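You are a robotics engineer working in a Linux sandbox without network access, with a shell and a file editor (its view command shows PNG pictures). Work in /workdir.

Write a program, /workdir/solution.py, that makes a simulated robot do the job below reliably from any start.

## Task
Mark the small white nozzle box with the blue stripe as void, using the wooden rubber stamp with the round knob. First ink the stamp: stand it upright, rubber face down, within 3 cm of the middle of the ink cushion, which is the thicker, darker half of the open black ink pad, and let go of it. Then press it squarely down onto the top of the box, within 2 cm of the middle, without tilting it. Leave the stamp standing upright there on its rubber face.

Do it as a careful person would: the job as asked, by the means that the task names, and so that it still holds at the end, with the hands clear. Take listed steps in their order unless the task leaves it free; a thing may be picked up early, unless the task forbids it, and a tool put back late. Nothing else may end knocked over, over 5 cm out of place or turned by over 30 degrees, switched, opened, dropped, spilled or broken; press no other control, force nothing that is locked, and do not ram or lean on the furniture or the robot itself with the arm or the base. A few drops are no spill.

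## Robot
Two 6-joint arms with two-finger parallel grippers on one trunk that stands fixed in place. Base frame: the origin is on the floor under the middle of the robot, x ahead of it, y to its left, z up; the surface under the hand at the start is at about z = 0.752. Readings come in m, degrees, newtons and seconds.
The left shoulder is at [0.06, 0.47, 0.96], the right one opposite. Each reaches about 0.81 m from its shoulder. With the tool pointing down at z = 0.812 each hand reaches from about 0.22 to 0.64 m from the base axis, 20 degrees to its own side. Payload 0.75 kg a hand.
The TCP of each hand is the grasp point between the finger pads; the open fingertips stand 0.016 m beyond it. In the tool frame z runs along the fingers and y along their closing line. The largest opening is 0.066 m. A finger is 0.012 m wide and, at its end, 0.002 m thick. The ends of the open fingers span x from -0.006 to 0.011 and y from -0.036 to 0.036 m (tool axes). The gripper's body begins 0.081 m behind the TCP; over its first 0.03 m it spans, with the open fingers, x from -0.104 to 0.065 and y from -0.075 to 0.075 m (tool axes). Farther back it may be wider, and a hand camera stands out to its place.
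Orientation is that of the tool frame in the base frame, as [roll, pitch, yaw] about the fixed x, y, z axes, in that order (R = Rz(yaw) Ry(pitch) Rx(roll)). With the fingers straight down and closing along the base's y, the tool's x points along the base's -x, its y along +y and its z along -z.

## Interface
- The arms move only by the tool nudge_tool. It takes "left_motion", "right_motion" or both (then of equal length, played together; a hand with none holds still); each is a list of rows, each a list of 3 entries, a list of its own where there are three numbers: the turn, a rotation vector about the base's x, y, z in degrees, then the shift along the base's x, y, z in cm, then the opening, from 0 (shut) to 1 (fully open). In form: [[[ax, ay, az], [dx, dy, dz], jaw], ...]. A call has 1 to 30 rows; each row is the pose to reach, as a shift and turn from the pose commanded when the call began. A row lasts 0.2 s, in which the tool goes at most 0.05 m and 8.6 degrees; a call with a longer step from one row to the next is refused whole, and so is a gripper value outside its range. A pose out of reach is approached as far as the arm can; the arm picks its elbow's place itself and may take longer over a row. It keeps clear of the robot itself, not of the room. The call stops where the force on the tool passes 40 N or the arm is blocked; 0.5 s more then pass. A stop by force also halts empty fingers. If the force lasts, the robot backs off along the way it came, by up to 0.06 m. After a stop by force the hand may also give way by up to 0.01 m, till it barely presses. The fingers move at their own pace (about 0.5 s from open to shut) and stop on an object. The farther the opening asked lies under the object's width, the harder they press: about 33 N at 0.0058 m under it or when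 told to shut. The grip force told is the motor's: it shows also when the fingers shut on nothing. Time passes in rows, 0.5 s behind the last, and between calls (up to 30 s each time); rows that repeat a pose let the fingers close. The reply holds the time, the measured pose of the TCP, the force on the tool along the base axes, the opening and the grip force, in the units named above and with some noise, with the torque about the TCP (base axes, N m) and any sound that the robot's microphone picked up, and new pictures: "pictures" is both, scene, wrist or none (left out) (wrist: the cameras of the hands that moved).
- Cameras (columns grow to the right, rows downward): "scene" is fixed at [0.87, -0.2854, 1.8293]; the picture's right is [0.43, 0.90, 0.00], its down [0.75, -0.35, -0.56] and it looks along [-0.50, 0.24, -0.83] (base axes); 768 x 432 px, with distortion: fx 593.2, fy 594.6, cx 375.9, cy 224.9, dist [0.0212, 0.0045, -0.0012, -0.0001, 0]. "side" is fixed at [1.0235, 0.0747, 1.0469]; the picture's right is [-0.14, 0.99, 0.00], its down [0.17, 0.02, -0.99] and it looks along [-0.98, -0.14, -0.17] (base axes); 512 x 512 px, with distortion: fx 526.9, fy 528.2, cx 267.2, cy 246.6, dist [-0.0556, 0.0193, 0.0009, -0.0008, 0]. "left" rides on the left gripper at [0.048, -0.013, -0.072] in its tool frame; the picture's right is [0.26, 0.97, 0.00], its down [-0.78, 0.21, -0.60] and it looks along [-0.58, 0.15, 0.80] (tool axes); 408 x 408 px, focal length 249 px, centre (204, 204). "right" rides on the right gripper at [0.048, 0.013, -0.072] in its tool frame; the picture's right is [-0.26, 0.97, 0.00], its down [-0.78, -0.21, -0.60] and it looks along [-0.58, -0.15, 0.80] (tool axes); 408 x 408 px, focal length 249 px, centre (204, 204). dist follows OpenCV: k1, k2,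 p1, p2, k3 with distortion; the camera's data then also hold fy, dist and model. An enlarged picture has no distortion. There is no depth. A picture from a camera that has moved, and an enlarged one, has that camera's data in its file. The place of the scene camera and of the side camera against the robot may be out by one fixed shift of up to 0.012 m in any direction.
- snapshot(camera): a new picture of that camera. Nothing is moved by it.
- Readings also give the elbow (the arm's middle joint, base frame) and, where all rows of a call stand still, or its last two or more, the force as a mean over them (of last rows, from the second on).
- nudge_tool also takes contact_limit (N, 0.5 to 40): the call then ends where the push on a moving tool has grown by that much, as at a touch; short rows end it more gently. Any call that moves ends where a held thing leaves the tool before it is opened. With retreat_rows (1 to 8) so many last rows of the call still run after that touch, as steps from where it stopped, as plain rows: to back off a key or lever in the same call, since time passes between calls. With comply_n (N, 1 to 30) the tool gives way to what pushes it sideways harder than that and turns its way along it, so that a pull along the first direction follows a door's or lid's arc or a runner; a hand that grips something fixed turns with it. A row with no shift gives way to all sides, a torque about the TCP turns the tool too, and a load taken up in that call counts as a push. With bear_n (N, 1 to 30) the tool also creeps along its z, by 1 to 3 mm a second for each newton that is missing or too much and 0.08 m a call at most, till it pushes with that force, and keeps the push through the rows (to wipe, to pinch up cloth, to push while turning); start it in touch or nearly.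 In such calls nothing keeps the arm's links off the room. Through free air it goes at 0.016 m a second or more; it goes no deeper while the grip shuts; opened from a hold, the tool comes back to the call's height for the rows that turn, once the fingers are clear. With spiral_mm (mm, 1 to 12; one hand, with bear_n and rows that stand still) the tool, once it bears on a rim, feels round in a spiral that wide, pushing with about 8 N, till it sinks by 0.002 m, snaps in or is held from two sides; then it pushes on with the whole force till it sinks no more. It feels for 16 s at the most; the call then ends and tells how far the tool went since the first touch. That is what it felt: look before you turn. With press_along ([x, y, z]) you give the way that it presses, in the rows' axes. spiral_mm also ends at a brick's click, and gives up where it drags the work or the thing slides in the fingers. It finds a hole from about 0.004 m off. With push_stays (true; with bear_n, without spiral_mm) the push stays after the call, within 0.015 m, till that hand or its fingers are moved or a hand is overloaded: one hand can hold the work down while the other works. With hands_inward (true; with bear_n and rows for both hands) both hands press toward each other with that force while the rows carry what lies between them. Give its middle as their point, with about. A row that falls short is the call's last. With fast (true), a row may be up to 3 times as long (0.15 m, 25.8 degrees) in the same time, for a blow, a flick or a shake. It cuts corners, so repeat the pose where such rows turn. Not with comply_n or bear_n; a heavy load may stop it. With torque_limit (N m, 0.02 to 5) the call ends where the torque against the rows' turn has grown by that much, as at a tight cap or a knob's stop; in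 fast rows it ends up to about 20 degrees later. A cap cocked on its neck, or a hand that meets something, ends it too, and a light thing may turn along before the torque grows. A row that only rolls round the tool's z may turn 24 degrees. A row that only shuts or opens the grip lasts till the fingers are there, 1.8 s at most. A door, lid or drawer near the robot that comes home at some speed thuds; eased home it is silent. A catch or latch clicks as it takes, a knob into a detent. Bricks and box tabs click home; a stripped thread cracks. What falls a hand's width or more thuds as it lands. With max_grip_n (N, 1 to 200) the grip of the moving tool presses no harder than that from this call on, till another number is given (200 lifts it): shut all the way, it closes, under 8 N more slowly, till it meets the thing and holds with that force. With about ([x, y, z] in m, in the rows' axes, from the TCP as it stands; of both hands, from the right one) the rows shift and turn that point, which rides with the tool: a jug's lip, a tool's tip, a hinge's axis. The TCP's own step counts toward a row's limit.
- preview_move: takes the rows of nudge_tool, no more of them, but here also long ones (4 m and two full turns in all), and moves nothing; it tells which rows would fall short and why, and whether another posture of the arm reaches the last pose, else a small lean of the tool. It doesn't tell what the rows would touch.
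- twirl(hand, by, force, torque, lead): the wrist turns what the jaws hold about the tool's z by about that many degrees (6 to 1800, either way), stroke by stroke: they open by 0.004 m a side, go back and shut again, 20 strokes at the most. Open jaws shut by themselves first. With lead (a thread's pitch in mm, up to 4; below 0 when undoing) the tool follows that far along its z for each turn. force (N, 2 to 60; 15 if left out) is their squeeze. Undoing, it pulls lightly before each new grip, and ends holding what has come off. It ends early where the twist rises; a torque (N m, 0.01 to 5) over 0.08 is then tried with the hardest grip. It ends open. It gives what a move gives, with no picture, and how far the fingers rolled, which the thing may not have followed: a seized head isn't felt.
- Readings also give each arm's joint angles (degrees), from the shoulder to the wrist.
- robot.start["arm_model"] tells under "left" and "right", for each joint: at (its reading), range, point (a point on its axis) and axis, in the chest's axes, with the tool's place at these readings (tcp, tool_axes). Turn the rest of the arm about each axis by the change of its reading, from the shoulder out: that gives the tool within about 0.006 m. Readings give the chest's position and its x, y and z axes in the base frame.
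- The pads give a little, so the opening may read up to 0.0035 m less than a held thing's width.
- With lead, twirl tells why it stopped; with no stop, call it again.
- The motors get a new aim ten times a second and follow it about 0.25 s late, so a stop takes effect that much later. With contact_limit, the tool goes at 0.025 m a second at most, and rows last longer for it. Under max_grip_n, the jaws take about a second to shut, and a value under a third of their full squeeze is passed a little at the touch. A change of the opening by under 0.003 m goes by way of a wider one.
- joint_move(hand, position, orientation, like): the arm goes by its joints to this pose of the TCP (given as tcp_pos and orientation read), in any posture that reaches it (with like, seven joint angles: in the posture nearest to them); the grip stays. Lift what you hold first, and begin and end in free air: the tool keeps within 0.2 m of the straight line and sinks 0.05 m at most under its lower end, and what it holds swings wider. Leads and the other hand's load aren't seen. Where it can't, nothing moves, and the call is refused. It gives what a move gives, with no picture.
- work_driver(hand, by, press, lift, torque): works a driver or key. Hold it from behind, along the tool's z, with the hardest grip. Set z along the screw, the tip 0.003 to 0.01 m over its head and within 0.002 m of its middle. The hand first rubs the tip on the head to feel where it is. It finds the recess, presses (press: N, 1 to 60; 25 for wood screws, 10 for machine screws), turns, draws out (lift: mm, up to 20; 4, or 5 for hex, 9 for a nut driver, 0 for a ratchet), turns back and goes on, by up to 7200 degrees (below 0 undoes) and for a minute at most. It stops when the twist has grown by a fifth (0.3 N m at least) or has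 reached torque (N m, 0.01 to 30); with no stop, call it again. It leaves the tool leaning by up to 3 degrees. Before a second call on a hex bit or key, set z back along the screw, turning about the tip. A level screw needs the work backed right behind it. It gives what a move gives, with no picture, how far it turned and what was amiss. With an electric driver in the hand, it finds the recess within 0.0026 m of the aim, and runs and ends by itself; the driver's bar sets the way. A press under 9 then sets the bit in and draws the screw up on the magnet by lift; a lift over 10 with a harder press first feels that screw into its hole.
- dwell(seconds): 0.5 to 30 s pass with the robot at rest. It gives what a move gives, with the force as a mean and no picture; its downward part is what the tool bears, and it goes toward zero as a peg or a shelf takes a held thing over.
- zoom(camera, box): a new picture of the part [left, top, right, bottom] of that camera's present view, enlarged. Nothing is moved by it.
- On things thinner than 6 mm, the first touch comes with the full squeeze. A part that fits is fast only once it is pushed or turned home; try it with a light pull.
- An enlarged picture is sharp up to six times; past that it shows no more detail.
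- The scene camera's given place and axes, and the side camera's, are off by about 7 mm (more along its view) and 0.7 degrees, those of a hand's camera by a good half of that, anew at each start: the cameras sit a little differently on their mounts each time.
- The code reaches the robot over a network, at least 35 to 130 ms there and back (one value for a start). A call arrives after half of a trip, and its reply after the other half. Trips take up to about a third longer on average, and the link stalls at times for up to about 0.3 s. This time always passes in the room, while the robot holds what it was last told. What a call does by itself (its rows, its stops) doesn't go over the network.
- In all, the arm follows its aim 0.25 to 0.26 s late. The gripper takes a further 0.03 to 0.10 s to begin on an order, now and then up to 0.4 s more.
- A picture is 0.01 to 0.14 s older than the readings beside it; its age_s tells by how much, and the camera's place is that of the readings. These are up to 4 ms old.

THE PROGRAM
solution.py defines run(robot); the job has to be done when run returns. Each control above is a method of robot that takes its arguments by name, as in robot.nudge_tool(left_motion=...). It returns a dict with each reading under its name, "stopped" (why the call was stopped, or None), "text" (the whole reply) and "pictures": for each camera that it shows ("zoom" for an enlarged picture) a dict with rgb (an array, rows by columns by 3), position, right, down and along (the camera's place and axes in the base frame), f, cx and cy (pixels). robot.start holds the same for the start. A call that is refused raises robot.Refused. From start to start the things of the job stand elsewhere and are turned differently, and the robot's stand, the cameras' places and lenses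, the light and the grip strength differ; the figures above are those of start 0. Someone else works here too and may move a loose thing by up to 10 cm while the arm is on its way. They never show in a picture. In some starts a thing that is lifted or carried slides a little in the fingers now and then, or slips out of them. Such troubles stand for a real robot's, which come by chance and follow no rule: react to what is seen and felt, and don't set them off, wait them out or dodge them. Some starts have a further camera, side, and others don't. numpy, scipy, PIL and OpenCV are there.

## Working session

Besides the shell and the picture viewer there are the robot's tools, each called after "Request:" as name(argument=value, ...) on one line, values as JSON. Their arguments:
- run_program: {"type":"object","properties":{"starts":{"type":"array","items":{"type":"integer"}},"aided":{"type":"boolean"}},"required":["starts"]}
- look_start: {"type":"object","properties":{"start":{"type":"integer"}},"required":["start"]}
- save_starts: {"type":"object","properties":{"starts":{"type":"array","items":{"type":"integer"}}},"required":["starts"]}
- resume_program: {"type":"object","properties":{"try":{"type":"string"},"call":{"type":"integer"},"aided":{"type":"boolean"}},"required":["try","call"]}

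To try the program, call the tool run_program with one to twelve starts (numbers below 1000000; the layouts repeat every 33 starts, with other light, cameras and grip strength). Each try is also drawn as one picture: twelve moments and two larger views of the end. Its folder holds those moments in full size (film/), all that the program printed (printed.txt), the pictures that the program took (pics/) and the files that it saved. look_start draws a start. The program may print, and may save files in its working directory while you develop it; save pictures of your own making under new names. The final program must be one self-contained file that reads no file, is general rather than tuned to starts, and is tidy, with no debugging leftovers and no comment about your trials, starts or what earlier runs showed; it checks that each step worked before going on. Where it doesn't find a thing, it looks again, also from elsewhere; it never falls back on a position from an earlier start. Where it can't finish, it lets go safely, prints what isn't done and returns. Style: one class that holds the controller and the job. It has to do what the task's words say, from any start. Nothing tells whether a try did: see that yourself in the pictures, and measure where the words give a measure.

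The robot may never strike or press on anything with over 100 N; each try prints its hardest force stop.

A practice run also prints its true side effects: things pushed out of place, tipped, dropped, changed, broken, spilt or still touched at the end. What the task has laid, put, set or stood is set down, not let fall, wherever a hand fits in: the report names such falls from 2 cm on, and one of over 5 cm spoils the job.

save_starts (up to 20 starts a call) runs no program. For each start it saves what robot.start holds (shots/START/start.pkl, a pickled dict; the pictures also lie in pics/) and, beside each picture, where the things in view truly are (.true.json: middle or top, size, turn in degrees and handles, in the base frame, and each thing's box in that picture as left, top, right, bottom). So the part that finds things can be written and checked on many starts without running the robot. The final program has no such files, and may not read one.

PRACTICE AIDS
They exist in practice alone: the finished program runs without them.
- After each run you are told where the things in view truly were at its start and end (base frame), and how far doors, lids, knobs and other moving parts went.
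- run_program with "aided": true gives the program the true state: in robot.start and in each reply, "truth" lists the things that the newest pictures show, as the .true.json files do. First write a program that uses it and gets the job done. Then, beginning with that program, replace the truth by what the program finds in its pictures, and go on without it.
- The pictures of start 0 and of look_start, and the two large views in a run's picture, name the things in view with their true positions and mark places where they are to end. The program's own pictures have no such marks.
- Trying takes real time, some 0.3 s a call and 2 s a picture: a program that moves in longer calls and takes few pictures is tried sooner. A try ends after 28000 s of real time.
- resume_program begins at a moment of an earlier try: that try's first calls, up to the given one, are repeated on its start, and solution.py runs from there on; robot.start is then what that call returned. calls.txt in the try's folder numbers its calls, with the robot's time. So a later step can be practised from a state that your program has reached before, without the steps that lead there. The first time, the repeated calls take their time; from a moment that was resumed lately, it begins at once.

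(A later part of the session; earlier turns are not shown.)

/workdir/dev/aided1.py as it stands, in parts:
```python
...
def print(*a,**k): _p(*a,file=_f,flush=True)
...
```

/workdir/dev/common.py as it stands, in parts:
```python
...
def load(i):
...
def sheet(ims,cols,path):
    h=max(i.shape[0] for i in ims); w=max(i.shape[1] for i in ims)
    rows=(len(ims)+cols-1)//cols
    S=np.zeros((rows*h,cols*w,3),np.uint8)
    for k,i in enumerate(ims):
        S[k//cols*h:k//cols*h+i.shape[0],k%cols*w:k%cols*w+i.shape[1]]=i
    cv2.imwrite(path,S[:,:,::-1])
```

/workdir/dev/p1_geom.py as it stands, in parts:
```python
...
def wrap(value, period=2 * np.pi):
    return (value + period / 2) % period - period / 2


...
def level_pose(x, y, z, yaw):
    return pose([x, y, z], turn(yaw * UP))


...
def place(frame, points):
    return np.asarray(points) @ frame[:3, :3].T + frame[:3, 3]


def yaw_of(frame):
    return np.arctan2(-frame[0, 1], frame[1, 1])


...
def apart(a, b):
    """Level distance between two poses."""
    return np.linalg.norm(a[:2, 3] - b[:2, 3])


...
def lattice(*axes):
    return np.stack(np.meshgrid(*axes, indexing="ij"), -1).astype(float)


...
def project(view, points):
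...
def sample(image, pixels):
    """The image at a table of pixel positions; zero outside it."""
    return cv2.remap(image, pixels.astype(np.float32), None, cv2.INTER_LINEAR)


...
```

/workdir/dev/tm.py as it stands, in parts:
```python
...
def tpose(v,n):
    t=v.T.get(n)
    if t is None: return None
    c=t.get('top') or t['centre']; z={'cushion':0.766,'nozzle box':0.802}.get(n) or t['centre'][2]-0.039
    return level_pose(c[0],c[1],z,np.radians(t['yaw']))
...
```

```bash
cd /workdir/dev; cat aided1.py; cat common.py tm.py mkdata.py t_grid.py show.py
```

```text
import numpy as np, pickle, os
from scipy.spatial.transform import Rotation as Rot
L1,L2,L3=0.3058,0.300,0.1997
SH={'left':np.array([0.06,0.47,0.96]),'right':np.array([0.06,-0.47,0.96])}
_f=open('trace.txt','w')
_p=print
def print(*a,**k): _p(*a,file=_f,flush=True)
def wrap(a): return (a+np.pi)%(2*np.pi)-np.pi
def pose(p,R):
    T=np.eye(4);T[:3,:3]=R;T[:3,3]=p;return T
def rz(a): return Rot.from_euler('z',a).as_matrix()
def tool(p,a,l): return pose(p,Rot.from_euler('ZY',[a,np.pi-l]).as_matrix())
def sh(T,v):
    T=T.copy();T[:3,3]+=v;return T
def strain(h,T):
    w=T[:3,3]-L3*T[:3,2]-SH[h]; D=np.linalg.norm(w)
    if D>0.58 or D<0.2: return 1e3
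    phi=np.arctan2(w[1],w[0]); b=np.arccos(w[2]/D)
    a1=b-np.arccos((L1**2+D*D-L2**2)/(2*L1*D)); a2=b+np.arccos((L2**2+D*D-L1**2)/(2*L2*D))
    j=np.degrees(Rot.from_matrix(Rot.from_euler('ZY',[phi,a2]).as_matrix().T@T[:3,:3]).as_euler('ZYZ'))
    if np.degrees(a1)>78 or abs(j[0])>70 or not 15<j[1]<115 or abs(j[2])>140: return 1e3
    return max(0,D-0.54)*200+abs(j[0])/10+(j[2]/50)**2
class Job:
    def __init__(s,robot):
        s.robot=robot;s.r=robot.start;s.log=[('start',robot.start,robot.start)];s.T={};s.jaw={'left':1,'right':1};s.tr(robot.start)
    def tr(s,r):
        for t in r.get('truth',[]): s.T['cushion' if 'top' in t and t['name']=='ink pad' else t['name']]=t
    def rec(s,tag,r,h=None):
        if 'left_tcp_pos' in r: s.r=r
        s.tr(r); s.log.append((tag,r,{k:v for k,v in s.r.items() if k not in('pictures','text','truth')}))
        if h:
            st=s.T['rubber stamp']
            print(tag,r['time_s'],r['stopped'],r[h+'_tcp_pos'],r[h+'_orientation'],r.get(h+'_mean force'),r[h+'_gripper_width'],'|',st['centre'],st['yaw'],st['tilt'],[l for l in r['text'].split('\n') if not l.startswith(('left','right','time','chest'))],flush=True)
        return r
    def read(s,h): return pose(s.r[h+'_tcp_pos'],Rot.from_euler('xyz',s.r[h+'_orientation'],degrees=True).as_matrix())
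    def rows(s,h,A,B,step):
        def head(T):
            w=T[:3,3]-L3*T[:3,2]-SH[h]; phi=np.arctan2(w[1],w[0]); return phi+wrap(np.arctan2(-T[0,1],T[1,1])-phi)
        a,b=head(A),head(B); Ra=rz(-a)@A[:3,:3]; w=Rot.from_matrix(rz(-b)@B[:3,:3]@Ra.T).as_rotvec()
        n=int(np.clip(np.ceil(1.5*max(np.linalg.norm(B[:3,3]-A[:3,3])/step,(abs(b-a)+np.linalg.norm(w))/0.13)),1,28))
        out=[]
        for k in range(1,n+1):
            u=k/n; u=0.5*u+0.25*(1-np.cos(np.pi*u)); R=rz(a+u*(b-a))@Rot.from_rotvec(u*w).as_matrix()@Ra
            d=u*(B[:3,3]-A[:3,3]); d[:2]+=L3*(R[:2,2]-A[:2,2]-u*(B[:2,2]-A[:2,2]))
            out.append([Rot.from_matrix(R@A[:3,:3].T).as_rotvec(degrees=True).tolist(),(100*d).tolist(),s.jaw[h]])
        return out
    def move(s,h,T,tag,pics='none',tries=1,step=0.035):
        for i in range(tries):
            rows=s.rows(h,s.read(h),T,step)
            s.rec(tag,s.robot.nudge_tool(**{h+'_motion':rows+[rows[-1]]*2},pictures=pics if i==tries-1 else 'none'),h)
    def grip(s,h,j,tag):
        s.jaw[h]=j; s.rec(tag,s.robot.nudge_tool(**{h+'_motion':[[[0,0,0],[0,0,0],j]]*3},pictures='wrist'),h)
    def snap(s,tag):
        for c in ('scene','side'):
            if c in s.robot.start['pictures']: s.rec(tag,s.robot.snapshot(camera=c))
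    def plan(s,p1,y1,p2,y2,tol):
        best=(1e3,None)
        for lean in np.radians([0,10,20,28,35,42,50]):
          for h in SH:
            for a in np.radians(np.arange(-180,180,10)):
                A=tool(p1,a,lean); c=max(strain(h,A),strain(h,sh(A,[0,0,0.06])))+np.degrees(lean)*0.6+ (abs(np.sin(a))*20 if p1[0]<0.25 else 0)
                if c>=best[0]: continue
                for k in (0,np.pi):
                  for m in np.radians(np.arange(-tol,tol+1,10)):
                    B=tool(p2,a+y2-y1+k+m,lean); cc=c+strain(h,B)+abs(np.degrees(m))*0.3+abs(wrap(y2-y1+k+m))*2+(abs(np.sin(a+y2-y1+m))*20 if p2[0]<0.25 else 0)
                    if cc<best[0] and strain(h,sh(B,[0,0,0.05]))<1e3: best=(cc,h,a,lean,wrap(y2-y1+k+m))
        return best
    def knob(s):
        st=s.T['rubber stamp']; return np.array(st['handles'][0])+[0,0,-0.002]
    def top(s,n):
        t=s.T[n]; return np.array(t['top']) if n=='cushion' else np.array(t['centre'])+[0,0,0.025]
    def transfer(s,n):
        b=s.plan(s.knob(),np.radians(s.T['rubber stamp']['yaw']),s.top(n)+[0,0,0.059],np.radians(s.T[n]['yaw']),20 if n=='cushion' else 90)
        print('PLAN',b)
        if b[1] is None: return False
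        _,h,a,lean,dy=b; o='left' if h=='right' else 'right'; sg=1 if o=='left' else -1
        P=tool([0.30,0.42*sg,1.05],-sg*0.7,0)
        if np.linalg.norm(s.read(o)[:3,3]-P[:3,3])>0.05: s.move(o,P,'park','wrist')
        B=tool(s.top(n)+[0,0,0.059],a+dy,lean)
        s.move(h,sh(B,-0.13*B[:3,2]),'view '+n,'wrist')
        for d in (0.10,0.035,0):
            A=tool(s.knob(),a,lean)
            s.move(h,sh(A,-d*A[:3,2]),'approach%g'%d,'wrist',2)
        if n=='cushion':
            r=s.robot.preview_move(**{h+'_motion':[[[0,0,0],[0,0,5],1]]}); print('PREVIEW',r['text'])
        s.grip(h,0,'shut')
        A=s.read(h); U=A.copy(); U[2,3]=0.752+0.059+0.08
        s.move(h,U,'lift','wrist',2,step=0.02)
        B=tool(s.top(n)+[0,0,0.059],a+dy,lean); H=B.copy(); H[2,3]=U[2,3]
        for side in (1,-1):
            V=sh(H,side*0.08*H[:3,1]-rz(a+dy)[:,0]*0.12*np.sin(lean))
            if strain(h,V)<1e3 and V[0,3]>0.25:
                s.move(h,V,'aside '+n,'wrist',step=0.025); break
        B=tool(s.top(n)+[0,0,0.059],a+dy,lean); H=B.copy(); H[2,3]=U[2,3]
        s.move(h,H,'hover '+n,'wrist',2,step=0.025); s.snap('hover '+n)
        if s.r[h+'_gripper_width']<0.015:
            s.grip(h,1,'lost'); s.move(h,sh(H,-0.1*H[:3,2]),'lostup','wrist'); s.snap('lost'); return False
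        s.move(h,sh(B,[0,0,0.012]),'low '+n,'wrist',2,step=0.02)
        z=s.read(h)[2,3]; lag=0
        for i in range(14):
            s.rec('down',s.robot.nudge_tool(**{h+'_motion':[[[0,0,0],[0,0,-0.4],0]]*3}),h)
            z-=0.004; lag=s.read(h)[2,3]-z
            if lag>0.008: break
        s.rec('pressed '+n,s.robot.nudge_tool(**{h+'_motion':[[[0,0,0],[0,0,0],0]]*2},pictures='wrist'),h)
        s.rec('ease',s.robot.nudge_tool(**{h+'_motion':[[[0,0,0],[0,0,lag*100],0]]*3}),h)
        s.grip(h,1,'open '+n)
        s.move(h,sh(B,-0.06*B[:3,2]),'back '+n); s.move(h,sh(B,-0.13*B[:3,2]),'after '+n,'wrist'); s.snap('after '+n)
        return True
def run(robot):
    global _f
    _f=open('trace.txt','w')
    j=Job(robot)
    try:
        j.transfer('cushion') and j.transfer('nozzle box')
    finally:
        pickle.dump(j.log,open('log.pkl','wb'))
import json,pickle,glob,numpy as np,cv2,os
def load(i):
    s=pickle.load(open(f'/workdir/shots/{i}/start.pkl','rb'))
    T={}
    for f in glob.glob(f'/workdir/shots/{i}/pics/*.true.json'):
        for t in json.load(open(f))['things']:
            n=t['name']
            if n=='ink pad' and 'top' in t: n='cushion'
            T.setdefault(n,t)
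    return s,T
def allshots():
    return sorted(int(os.path.basename(d)) for d in glob.glob('/workdir/shots/*'))
def sheet(ims,cols,path):
    h=max(i.shape[0] for i in ims); w=max(i.shape[1] for i in ims)
    rows=(len(ims)+cols-1)//cols
    S=np.zeros((rows*h,cols*w,3),np.uint8)
    for k,i in enumerate(ims):
        S[k//cols*h:k//cols*h+i.shape[0],k%cols*w:k%cols*w+i.shape[1]]=i
    cv2.imwrite(path,S[:,:,::-1])
from common import *
from p1_geom import *
def tpose(v,n):
    t=v.T.get(n)
    if t is None: return None
    c=t.get('top') or t['centre']; z={'cushion':0.766,'nozzle box':0.802}.get(n) or t['centre'][2]-0.039
    return level_pose(c[0],c[1],z,np.radians(t['yaw']))
if __name__=='__main__':
    A=pickle.load(open('A.pkl','rb'))
    ims=[]; ex=[]
    for n,xr,yr in (('cushion',0.08,(-0.065,0.135)),('nozzle box',0.06,(-0.06,0.06))):
        for cams in (('left','right'),('scene',)):
            P=lattice(np.arange(-xr,xr,0.0005),np.arange(*yr,0.0005),[0])[:,:,0]; acc=0;w=0
            for v in A:
                F=tpose(v,n)
                if v.cam not in cams or not v.grid or F is None: continue
                px=project(v,place(F,P)); m=sample(v.clear,px)>0
                if m.mean()<0.9: continue
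                im=np.log(sample(v.rgb,px)+5.); ref=np.percentile(im[m],80,axis=0); acc=acc+(im-ref)*m[...,None]; w=w+m[...,None]
                if n=='cushion' and len(ex)<12 and int(v.name[1:])%5==len(ex)%5: ex.append(cv2.resize(sample(v.rgb,px),(250,200)))
            M=acc/np.maximum(w,1); print(n,cams,w.max())
            ims.append(np.clip(np.exp(M)*200,0,255).astype(np.uint8))
            if cams[0]=='left':
                if n=='cushion':
                    print(M[130:190,:,1].mean(0)[::4].round(1).tolist()); print(M[:160,110:150,1].mean(1)[::4].round(1).tolist()); print(M[:160,250:300,1].mean(1)[::4].round(1).tolist())
                else:
                    for c in range(3): print(M[80:160,40:200,c].mean(0)[::4].round(1).tolist())
    sheet(ims,4,'s1.png'); a=cv2.imread('s1.png'); sheet(ex,6,'s1.png'); b=cv2.imread('s1.png'); sheet([a[...,::-1],b[...,::-1]],1,'s1.png')
from common import *
from p1_geom import *
import sys
from multiprocessing import Pool
PH=np.array([0.025,0.020])
def readtool(rd,h): return pose(rd[h+'_tcp_pos'],Rotation.from_euler('xyz',rd[h+'_orientation'],degrees=True).as_matrix())
def truth(r):
    return {('cushion' if 'top' in t and t['name']=='ink pad' else t['name']):t for t in r.get('truth',[])}
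def one(p,cam,rd,mount,T,name,tag):
    v=make_view(p); v.cam=cam; v.name=name; v.tag=tag; v.T=T; v.tool=None; v.open=None
    if cam in SIDE:
        v.frame=shifted(v.frame,v.frame[:3,:3]@mount); v.tool=readtool(rd,cam); v.open=rd[cam+'_gripper_width']
        hide_own_fingers(v,v.tool,v.open)
    if v.frame[0,3]<0.18: hide(v,[corners(BASE_PLATE)])
    for h in SIDE:
        if h!=cam: hide(v,arm_solids(h,np.array(rd[h+'_elbow']),readtool(rd,h),rd[h+'_gripper_width']))
    g=fit_grid(v,np.radians(9 if cam in SIDE else 2.5)); v.grid=g; v.read=v.tool
    if g:
        F=shifted(turned(v.frame,g.turn,v.frame[:3,3]),np.r_[wrap(PH-g.hole,0.05),g.rise])
        if v.tool is not None: v.tool=F@np.linalg.inv(v.frame)@v.tool
        v.frame=F
    return v
def mount(items,h):
    e=-0.04*np.sum((MOUNT_SHIFTS/0.0035)**2,1)
    for p,rd in items[:4]: e=e+mount_evidence(make_view(p),readtool(rd,h))
    return MOUNT_SHIFTS[e.argmax()]
def shot(i):
    s,T=load(i)
    return [one(p,c,s,mount([(p,s)],c) if c in SIDE else None,T,f's{i}','start') for c,p in s['pictures'].items()]
def run(d):
    L=pickle.load(open(d+'/log.pkl','rb')); out=[]; T={}
    M={h:mount([(r['pictures'][h],rd) for t,r,rd in L if h in r.get('pictures',{}) and rd[h+'_gripper_width']>0.064],h) for h in SIDE}
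    for k,(t,r,rd) in enumerate(L):
        T={**T,**truth(r)}
        if k:
            for c,p in r.get('pictures',{}).items(): out.append(one(p,c,rd,M.get(c),T,d.split('_start')[1]+f'.{k}',t))
    return out
if __name__=='__main__':
    cv2.setNumThreads(1)
    with Pool(2) as P:
        A=sum(P.map(shot,allshots()),[]); pickle.dump(A,open('A.pkl','wb'))
        for c in ('left','right','scene','side'):
            H=np.array([wrap(v.grid.hole-PH,0.05) for v in A if v.cam==c and v.grid])*1000; print(c,len(H),H.mean(0).round(1),H.std(0).round(1),np.abs(H).max(0).round())
        print('none',[(v.name,v.cam) for v in A if not v.grid]); del A
        B=sum(P.map(run,sorted(glob.glob('../runs/00[34]_*'))),[]); pickle.dump(B,open('B.pkl','wb'))
        print(len(B),'none',[(v.name,v.cam[:2],v.tag.split()[0]) for v in B if not v.grid])
from common import *
from p1_geom import *
import time,sys
def readtool(rd,h): return pose(rd[h+'_tcp_pos'],Rotation.from_euler('xyz',rd[h+'_orientation'],degrees=True).as_matrix())
def prep(p,cam,rd):
    v=make_view(p); hide(v,[corners(BASE_PLATE)])
    for h in SIDE:
        if h==cam: hide_own_fingers(v,readtool(rd,h),rd[h+'_gripper_width'])
        else: hide(v,arm_solids(h,np.array(rd[h+'_elbow']),readtool(rd,h),rd[h+'_gripper_width']))
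    return v
if __name__=='__main__':
    ims=[]
    for i in range(20):
        s,T=load(i); o=''
        for c in ('left','right','scene','side'):
            v=prep(s['pictures'][c],c,s); t0=time.time(); g=fit_grid(v,np.radians(9 if c in SIDE else 2.5)); dt=time.time()-t0
            o+=f"{c[:2]} "+(f"{g.count} {np.degrees(g.turn).round().astype(int).tolist()} {(g.hole%0.05*1000).round().astype(int).tolist()}".replace(', ',',') if g else 'NONE')
            if c in SIDE:
                e=mount_evidence(v,readtool(s,c))-0.04*np.sum((MOUNT_SHIFTS/0.0035)**2,1); k=e.argmax(); o+=f" m{(v.frame[:3,:3]@MOUNT_SHIFTS[k]@readtool(s,c)[:3,:3]*1000).round().astype(int).tolist()}".replace(', ',',')
            o+=' | '
            if i in (1,4,12,13) and c in('scene','side') or i in(1,6) and c in SIDE:
                im=v.rgb.copy(); im[v.clear==0,0]=150; ims.append(cv2.resize(im,(380*im.shape[1]//max(im.shape),380*im.shape[0]//max(im.shape))))
        print(i,o,round(dt,1))
    sheet(ims,4,'s1.png')
from common import *
import sys
def show(run,tags=None,cams=('left','right'),size=300,cols=5,out='s1.png'):
    L=pickle.load(open(f'/workdir/runs/{run}/log.pkl','rb')); ims=[]
    for k,e in enumerate(L):
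        t,r=e[0],e[1]
        if tags and not any(t.startswith(x) for x in tags): continue
        for c in cams:
            if c in r.get('pictures',{}):
                im=r['pictures'][c]['rgb']; im=cv2.resize(im,(size,size*im.shape[0]//im.shape[1]),interpolation=cv2.INTER_AREA); cv2.putText(im,f'{k} {t}',(5,15),0,0.5,(255,255,0),1); ims.append(im)
    sheet(ims,cols,out)
if __name__=='__main__': show(sys.argv[1],sys.argv[2].split(',') if len(sys.argv)>2 else None)
```

View /workdir/start0/pics/000_scene.png

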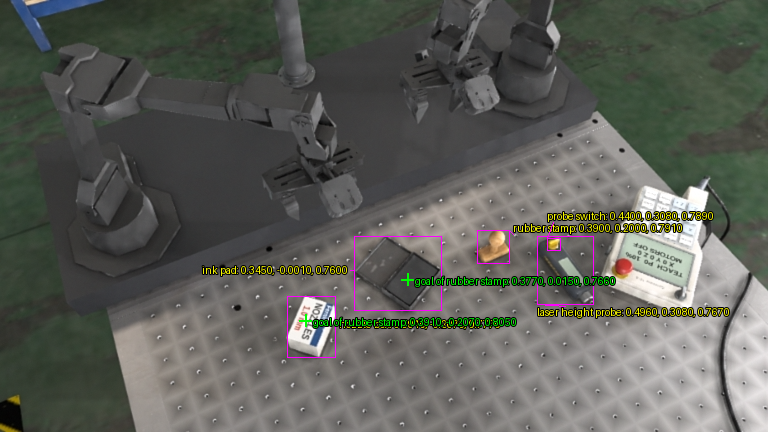

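```bash
cd /workdir/dev; python3 show.py 004_start4; ls ../runs/004_start4; cat ../runs/004_start4/calls.txt | head -5
```

```text
calls.txt
film
film.png
log.pkl
pics
printed.txt
solution.py
trace.txt
1 4.2 s nudge_tool
2 7.8 s nudge_tool
3 11.4 s nudge_tool
4 12.6 s nudge_tool
5 14.2 s nudge_tool
```

View /workdir/dev/s1.png

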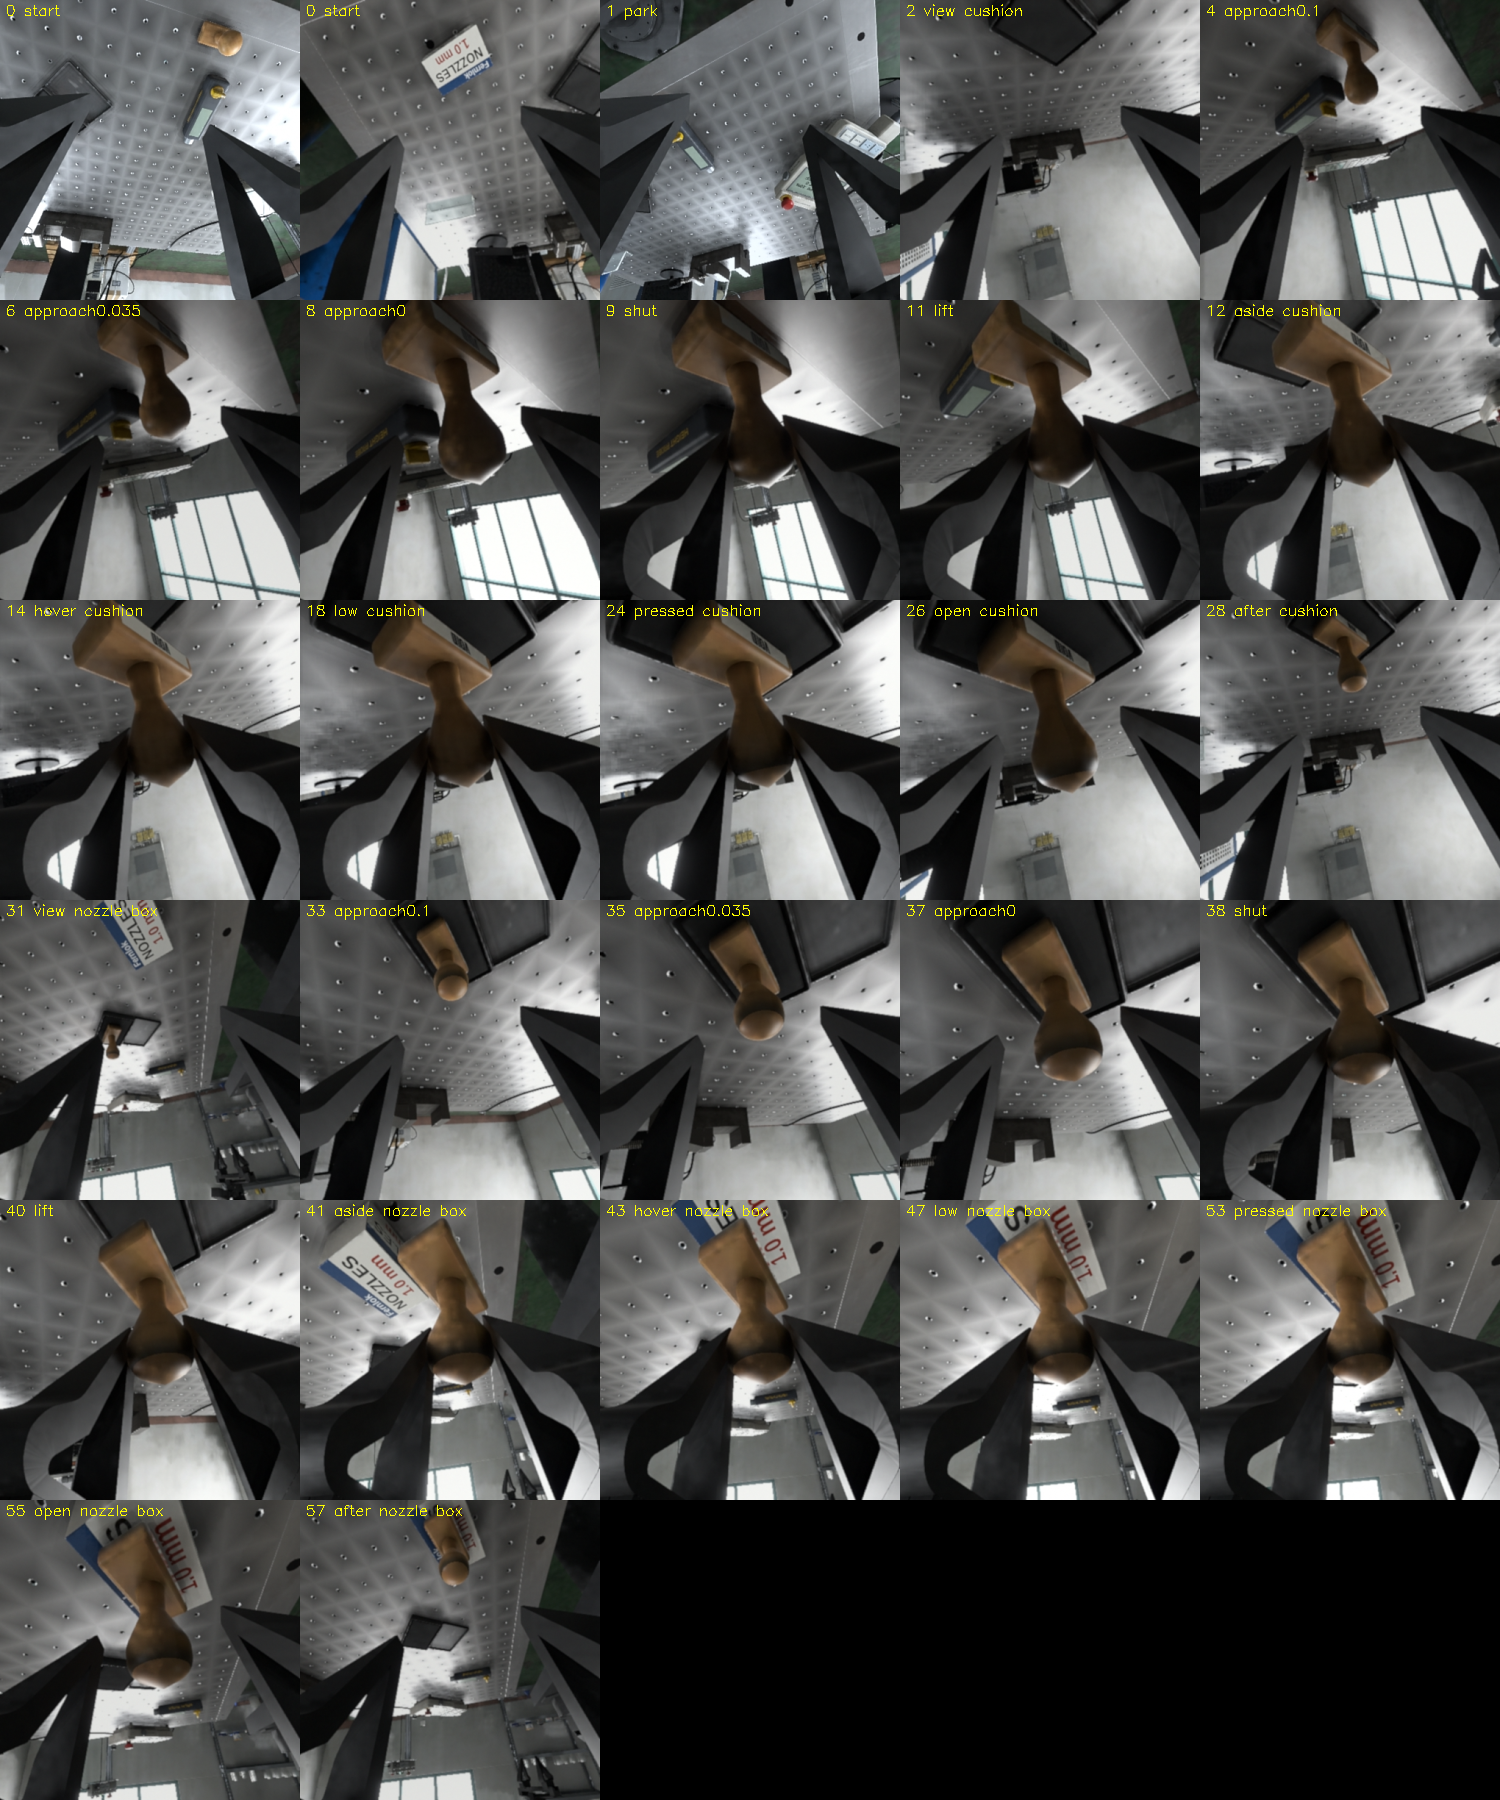

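```bash
cd /workdir/dev; python3 tm.py >/dev/null
```

```text
(no output)
```

View /workdir/dev/s1.png

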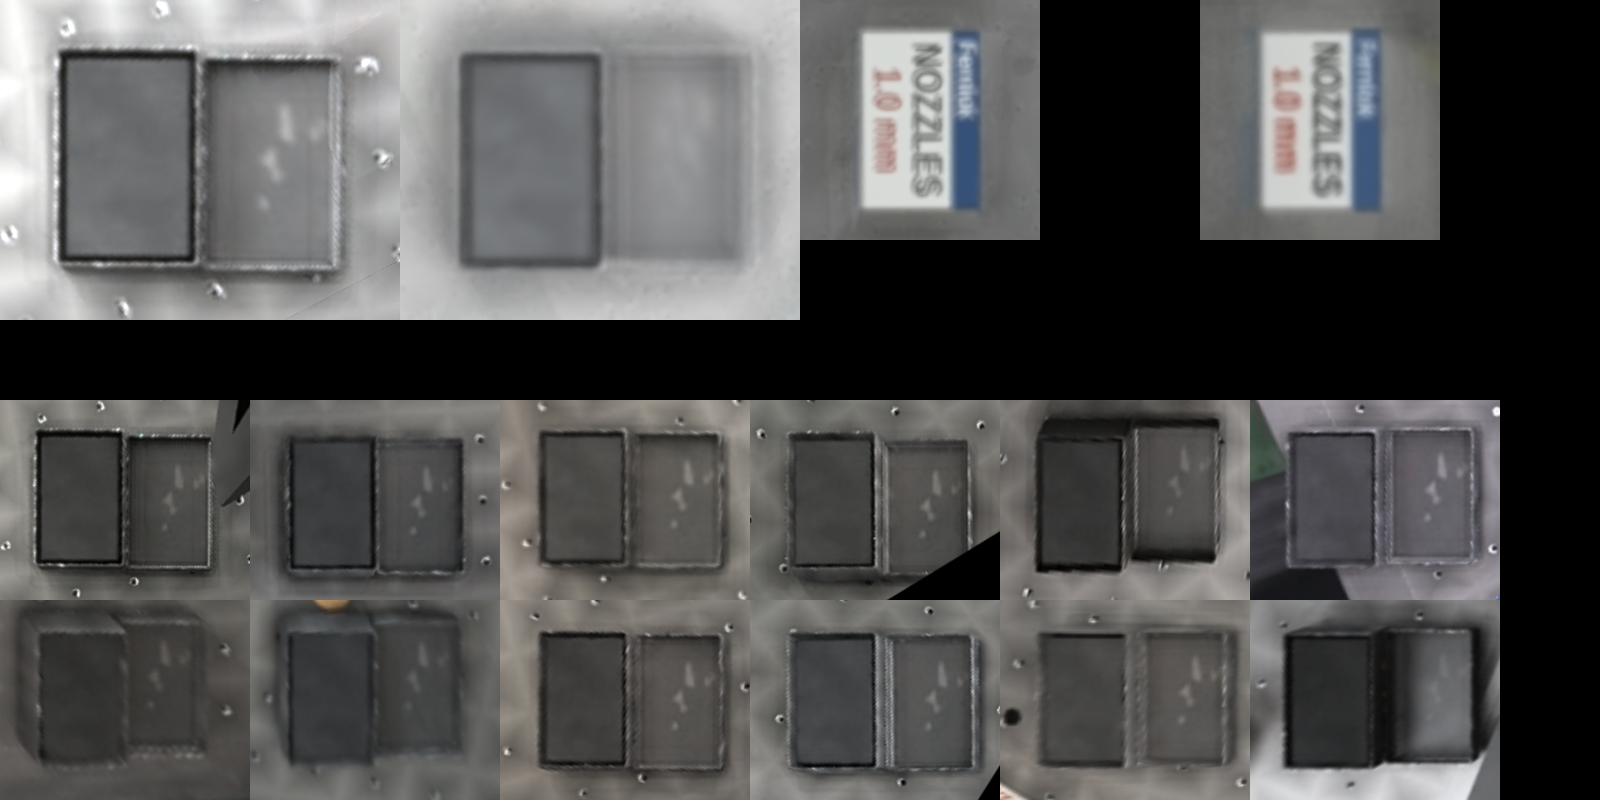

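```bash
cd /workdir/dev; cat > p2a.py <<'EOF'
from p1_geom import *

# ---------------------------------------------------------------- pad and box

# Level faces as (height, patches); a patch is (x from, to, y from, to) in mm and its tones:
# brightness, red and blue as logs against the table. Later patches cover earlier ones.
PAD = SimpleNamespace(top=0.766, faces=(
    (0.766, (((-62, 62, -43, 38), (0.0, 0, 0)), ((-55, 55, -36, 38), (-0.25, 0, 0)),
             ((-53, 53, -34, 34), (-0.9, 0, 0)), ((-49.5, 49.5, -30.5, 30.5), (-0.5, 0, 0)))),
    (0.759, (((-64, 64, 46, 118), (0.0, 0, 0)), ((-54, 54, 46, 107), (-0.3, 0, 0))))))
BOX = SimpleNamespace(top=0.802, faces=(
    (0.802, (((-49, 49, -34, 45), (0.0, 0, 0)), ((-45, 45, -30, 30), (0.5, 0, 0)),
             ((-45, 45, 16, 30), (-0.3, -0.5, 0.45)), ((-40, 0, 19, 27), (0.15, -0.15, 0.15)),
             ((-39, 39, -4, 11), (0.1, 0, 0)), ((-26, 26, -23, -11), (0.3, 0.25, 0)))),))


def add_tones(view):
    """Give a view its pixels' brightness, red and blue as logs, free of the camera's cast."""
    logs = np.log(cv2.GaussianBlur(view.rgb.astype(np.float32), (0, 0), 0.6) + 4)
    tint = logs[..., [0, 2]] - logs[..., [1]]
    grey = (np.abs(tint).max(2) < 0.25) & (view.clear > 0) & (np.abs(logs[..., 1] - 4.5) < 1)
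    cast = np.median(tint[grey], axis=0) if grey.any() else 0
    view.tones = np.dstack([logs.mean(2), tint - cast])


def detail(tones, known, step):
    """Tones less their local mean, where they are known; colour counts double."""
    def blur(image):
        return cv2.GaussianBlur(image, (0, 0), 0.009 / step)
    weight = known[..., None]
    local = blur(tones * weight) / (blur(known)[..., None] + 1e-4)
    return np.tanh((tones - local * np.float32([1, 0, 0])) * np.float32([2, 4, 4])) * weight


def painted(patches, step):
    """A face's detail and extent as square pictures around the thing's origin."""
    reach = int(max(np.hypot(max(map(abs, r[:2])), max(map(abs, r[2:]))) for r, _ in patches) / 1000 / step) + 1
    span = (np.arange(-4 * reach - 2, 4 * reach + 2) + 0.5) * step * 250
    canvas = np.zeros((len(span), len(span), 4), np.float32)
    for (x0, x1, y0, y1), tones in patches:
        canvas[np.ix_((span > x0) & (span < x1), (span > y0) & (span < y1))] = (*tones, 1)
    canvas = cv2.resize(canvas, None, fx=0.25, fy=0.25, interpolation=cv2.INTER_AREA)
    known = canvas[..., 3].copy()
    tones = cv2.GaussianBlur(canvas, (0, 0), 0.001 / step)
    return np.dstack([detail(tones[..., :3] / (tones[..., 3:] + 1e-4), known, step), known])


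def seen_from_above(view, xs, ys, z, step):
    """The picture's detail on a level, and how far each place can be trusted."""
    points = lattice(xs, ys, [z])[:, :, 0]
    pixels = project(view, points)
    distance = np.linalg.norm(points - view.frame[:3, 3], axis=-1)
    grain = distance ** 1.5 / np.sqrt(view.frame[2, 3] - z) / view.focal[0]
    tones = cv2.GaussianBlur(view.tones, (0, 0), max(0.4 * step / grain.min(), 0.3))
    known = sample(view.clear.astype(np.float32), pixels) * (grain < 0.004)
    return detail(sample(tones, pixels), known, step), known


def match_map(model, views, middle, half, yaws, step):
    """For each yaw and place, how much the views speak for or against the model standing there."""
    counts = np.ceil(np.broadcast_to(half, 2) / step).astype(int)
    merit = np.zeros((len(yaws), *(2 * counts + 1)), np.float32)
    for z, patches in model.faces:
        face = painted(patches, step)
        reach = len(face) // 2
        xs, ys = (m + step * np.arange(-n - reach, n + reach + 1) for m, n in zip(middle, counts))
        levels = [level for level in (seen_from_above(view, xs, ys, z, step) for view in views) if level[1].any()]
        share = np.sum(face[..., :3] ** 2) / sum(np.sum(painted(p, step)[..., :3] ** 2) for _, p in model.faces)
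        for k, yaw in enumerate(yaws):
            spin = cv2.getRotationMatrix2D((reach, reach), np.degrees(yaw), 1)
            turned_face = cv2.warpAffine(face, spin, face.shape[:2])
            wanted, extent = turned_face[..., :3].copy(), turned_face[..., 3].copy()
            power = np.sum(wanted ** 2, -1)
            for picture, known in levels:
                common = cv2.matchTemplate(picture, wanted, cv2.TM_CCORR)
                shown = np.maximum(cv2.matchTemplate(known, power, cv2.TM_CCORR), 0)
                found = cv2.matchTemplate(np.sum(picture ** 2, -1) + 0.003 * known, extent, cv2.TM_CCORR)
                likeness = common / np.sqrt(shown * np.maximum(found, 0) + 1)
                merit[k] += share * shown / power.sum() * (likeness - 0.25)
    return merit


def find_flat(model, views, middle, half, yaws=np.radians(np.arange(0, 360, 6))):
    """The best pose of the pad's cushion or the box's top around `middle`, and its merit."""
    for step, fine_half, fine_turns in ((0.0025, 0.005, np.radians(np.arange(-6, 6.1, 1.5))), (0.001, 0, 0)):
        merit = match_map(model, views, middle, half, yaws, step)
        k, i, j = np.unravel_index(merit.argmax(), merit.shape)
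        middle, yaw = middle + step * (np.array([i, j]) - np.array(merit.shape[1:]) // 2), yaws[k]
        half, yaws = fine_half, yaw + fine_turns
    return level_pose(*middle, model.top, yaw), float(merit.max())
EOF
cat > t_flat.py <<'EOF'
from common import *
from p2a import *
from tm import tpose
import sys,time
from multiprocessing import Pool
A=pickle.load(open('A.pkl','rb'))
def job(a):
    k,n=a; v=A[k]; F=tpose(v,n); M=PAD if n=='cushion' else BOX
    if F is None or not v.grid: return None
    vis=sample(v.clear,project(v,place(F,lattice(np.linspace(-.05,.05,9),np.linspace(-.03,.03,7),[0])[:,:,0]))).mean()
    add_tones(v); t=time.time(); G,m=find_flat(M,[v],F[:2,3]+[0.03,-0.02],0.13); del v.tones
    return n,v.cam,v.name,vis,apart(F,G)*1000,np.degrees(wrap(yaw_of(F)-yaw_of(G))),m,time.time()-t
if __name__=='__main__':
    cv2.setNumThreads(1)
    with Pool(2) as P: R=[r for r in P.map(job,[(k,n) for k in range(0,int(sys.argv[1])) for n in sys.argv[2].split(',')]) if r]
    for n in sys.argv[2].split(','):
        for c in ('left','right','scene','side'):
            r=[x for x in R if x[0]==n and x[1]==c]; ok=[x for x in r if x[4]<12 and abs(x[5])<15]; bad=[x for x in r if x not in ok]
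            print(n,c,len(ok),'err',np.percentile([x[4] for x in ok]or[0],[50,100]).round(1),'merit(vis>.8)',np.percentile([x[6] for x in ok if x[3]>.8]or[0],[0,20,50,100]).round(2),'t',np.mean([x[7] for x in r]).round(1))
            print('   bad',[(x[2],round(float(x[3]),1),int(x[4]),int(x[5]),round(x[6],2)) for x in bad if x[3]>0.6 or x[6]>0.1])
EOF
time python3 t_flat.py 80 'cushion,nozzle box'
```

```text
cushion left 5 err [2.9 2.9] merit(vis>.8) [0.28 0.29 0.31 0.34] t 2.2
   bad [('s0', 0.8, 163, -109, 0.15), ('s2', 0.3, 50, 89, 0.23), ('s4', 0.0, 81, 179, 0.24), ('s8', 0.6, 1, -180, 0.23), ('s14', 0.7, 1, -180, 0.21), ('s16', 0.0, 73, -179, 0.29), ('s17', 0.0, 64, -90, 0.13), ('s18', 0.0, 44, -6, 0.13), ('s19', 0.9, 16, 0, 0.13)]
cushion right 6 err [ 5.3 10.3] merit(vis>.8) [0.39 0.41 0.43 0.44] t 2.3
   bad [('s1', 0.6, 65, 178, 0.17), ('s2', 0.1, 138, -115, 0.13), ('s5', 0.3, 2, -179, 0.2), ('s7', 0.0, 80, -180, 0.16), ('s11', 0.2, 23, 90, 0.11), ('s14', 0.0, 74, -180, 0.23), ('s15', 0.7, 1, 179, 0.24), ('s16', 0.3, 94, -45, 0.18), ('s18', 0.0, 83, 179, 0.16), ('s19', 0.2, 58, -91, 0.13)]
cushion scene 15 err [1.4 4.7] merit(vis>.8) [0.23 0.27 0.35 0.45] t 2.2
   bad [('s1', 1.0, 1, -180, 0.27), ('s5', 1.0, 86, 179, 0.13), ('s9', 1.0, 1, -180, 0.32), ('s14', 1.0, 26, 88, 0.16), ('s19', 1.0, 2, -179, 0.34)]
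cushion side 6 err [1.7 5.7] merit(vis>.8) [0.22 0.24 0.35 0.44] t 2.2
   bad [('s0', 1.0, 160, 97, 0.18), ('s1', 1.0, 2, -180, 0.32), ('s3', 1.0, 220, -160, 0.13), ('s4', 1.0, 66, 179, 0.1), ('s5', 1.0, 76, 179, 0.08), ('s6', 1.0, 127, -3, 0.01), ('s7', 1.0, 25, 86, 0.17), ('s8', 1.0, 27, 90, 0.14), ('s9', 1.0, 154, -76, 0.14), ('s10', 1.0, 118, -179, 0.03), ('s12', 0.3, 19, 179, 0.2), ('s14', 1.0, 93, -176, 0.16), ('s15', 1.0, 72, 179, 0.09), ('s17', 1.0, 181, 18, 0.12)]
nozzle box left 0 err [0. 0.] merit(vis>.8) [0. 0. 0. 0.] t 0.5
   bad [('s0', 0.2, 48, 179, 0.2)]
nozzle box right 16 err [2.1 2.9] merit(vis>.8) [0.48 0.55 0.57 0.61] t 0.7
   bad []
nozzle box scene 20 err [1.5 2.5] merit(vis>.8) [0.52 0.57 0.6  0.64] t 0.6
   bad []
nozzle box side 14 err [1.3 9. ] merit(vis>.8) [0.26 0.51 0.59 0.62] t 0.6
   bad [('s2', 1.0, 171, 9, -0.01), ('s3', 1.0, 161, -112, 0.03), ('s6', 1.0, 187, -8, 0.0), ('s9', 1.0, 66, -2, 0.41), ('s10', 1.0, 187, 168, 0.0), ('s13', 1.0, 144, -32, 0.2)]
real	1m52.410s
user	3m33.079s
sys	0m0.567s
```

```bash
cd /workdir/dev; cat > v1.py <<'EOF'
from common import *
from p2a import *
from tm import tpose
import sys
A=pickle.load(open(sys.argv[1],'rb')); ims=[]
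for a in sys.argv[2:]:
    name,cam,n=a.split(':'); n={'c':'cushion','b':'nozzle box'}[n]
    v=[v for v in A if v.name==name and v.cam.startswith(cam)][0]; F=tpose(v,n)
    P=lattice(np.arange(-.1,.1,0.0008),np.arange(-.11,.13,0.0008),[0])[:,:,0]; px=project(v,place(F,P))
    im=sample(v.rgb,px); im=np.clip(im*(130/np.median(im[im>0])),0,255).astype(np.uint8); im[sample(v.clear,px)==0,0]=150; cv2.putText(im,a,(5,15),0,0.5,(255,255,0),1); ims.append(im)
sheet(ims,5,'s1.png')
EOF
python3 v1.py A.pkl s8:l:c s14:l:c s19:l:c s0:l:c s1:r:c s1:sc:c s5:sc:c s9:sc:c s14:sc:c s19:sc:c s0:si:c s1:si:c s3:si:c s4:si:c s6:si:c s2:si:b s3:si:b s9:si:b s13:si:b s10:si:b
```

```text
(no output)
```

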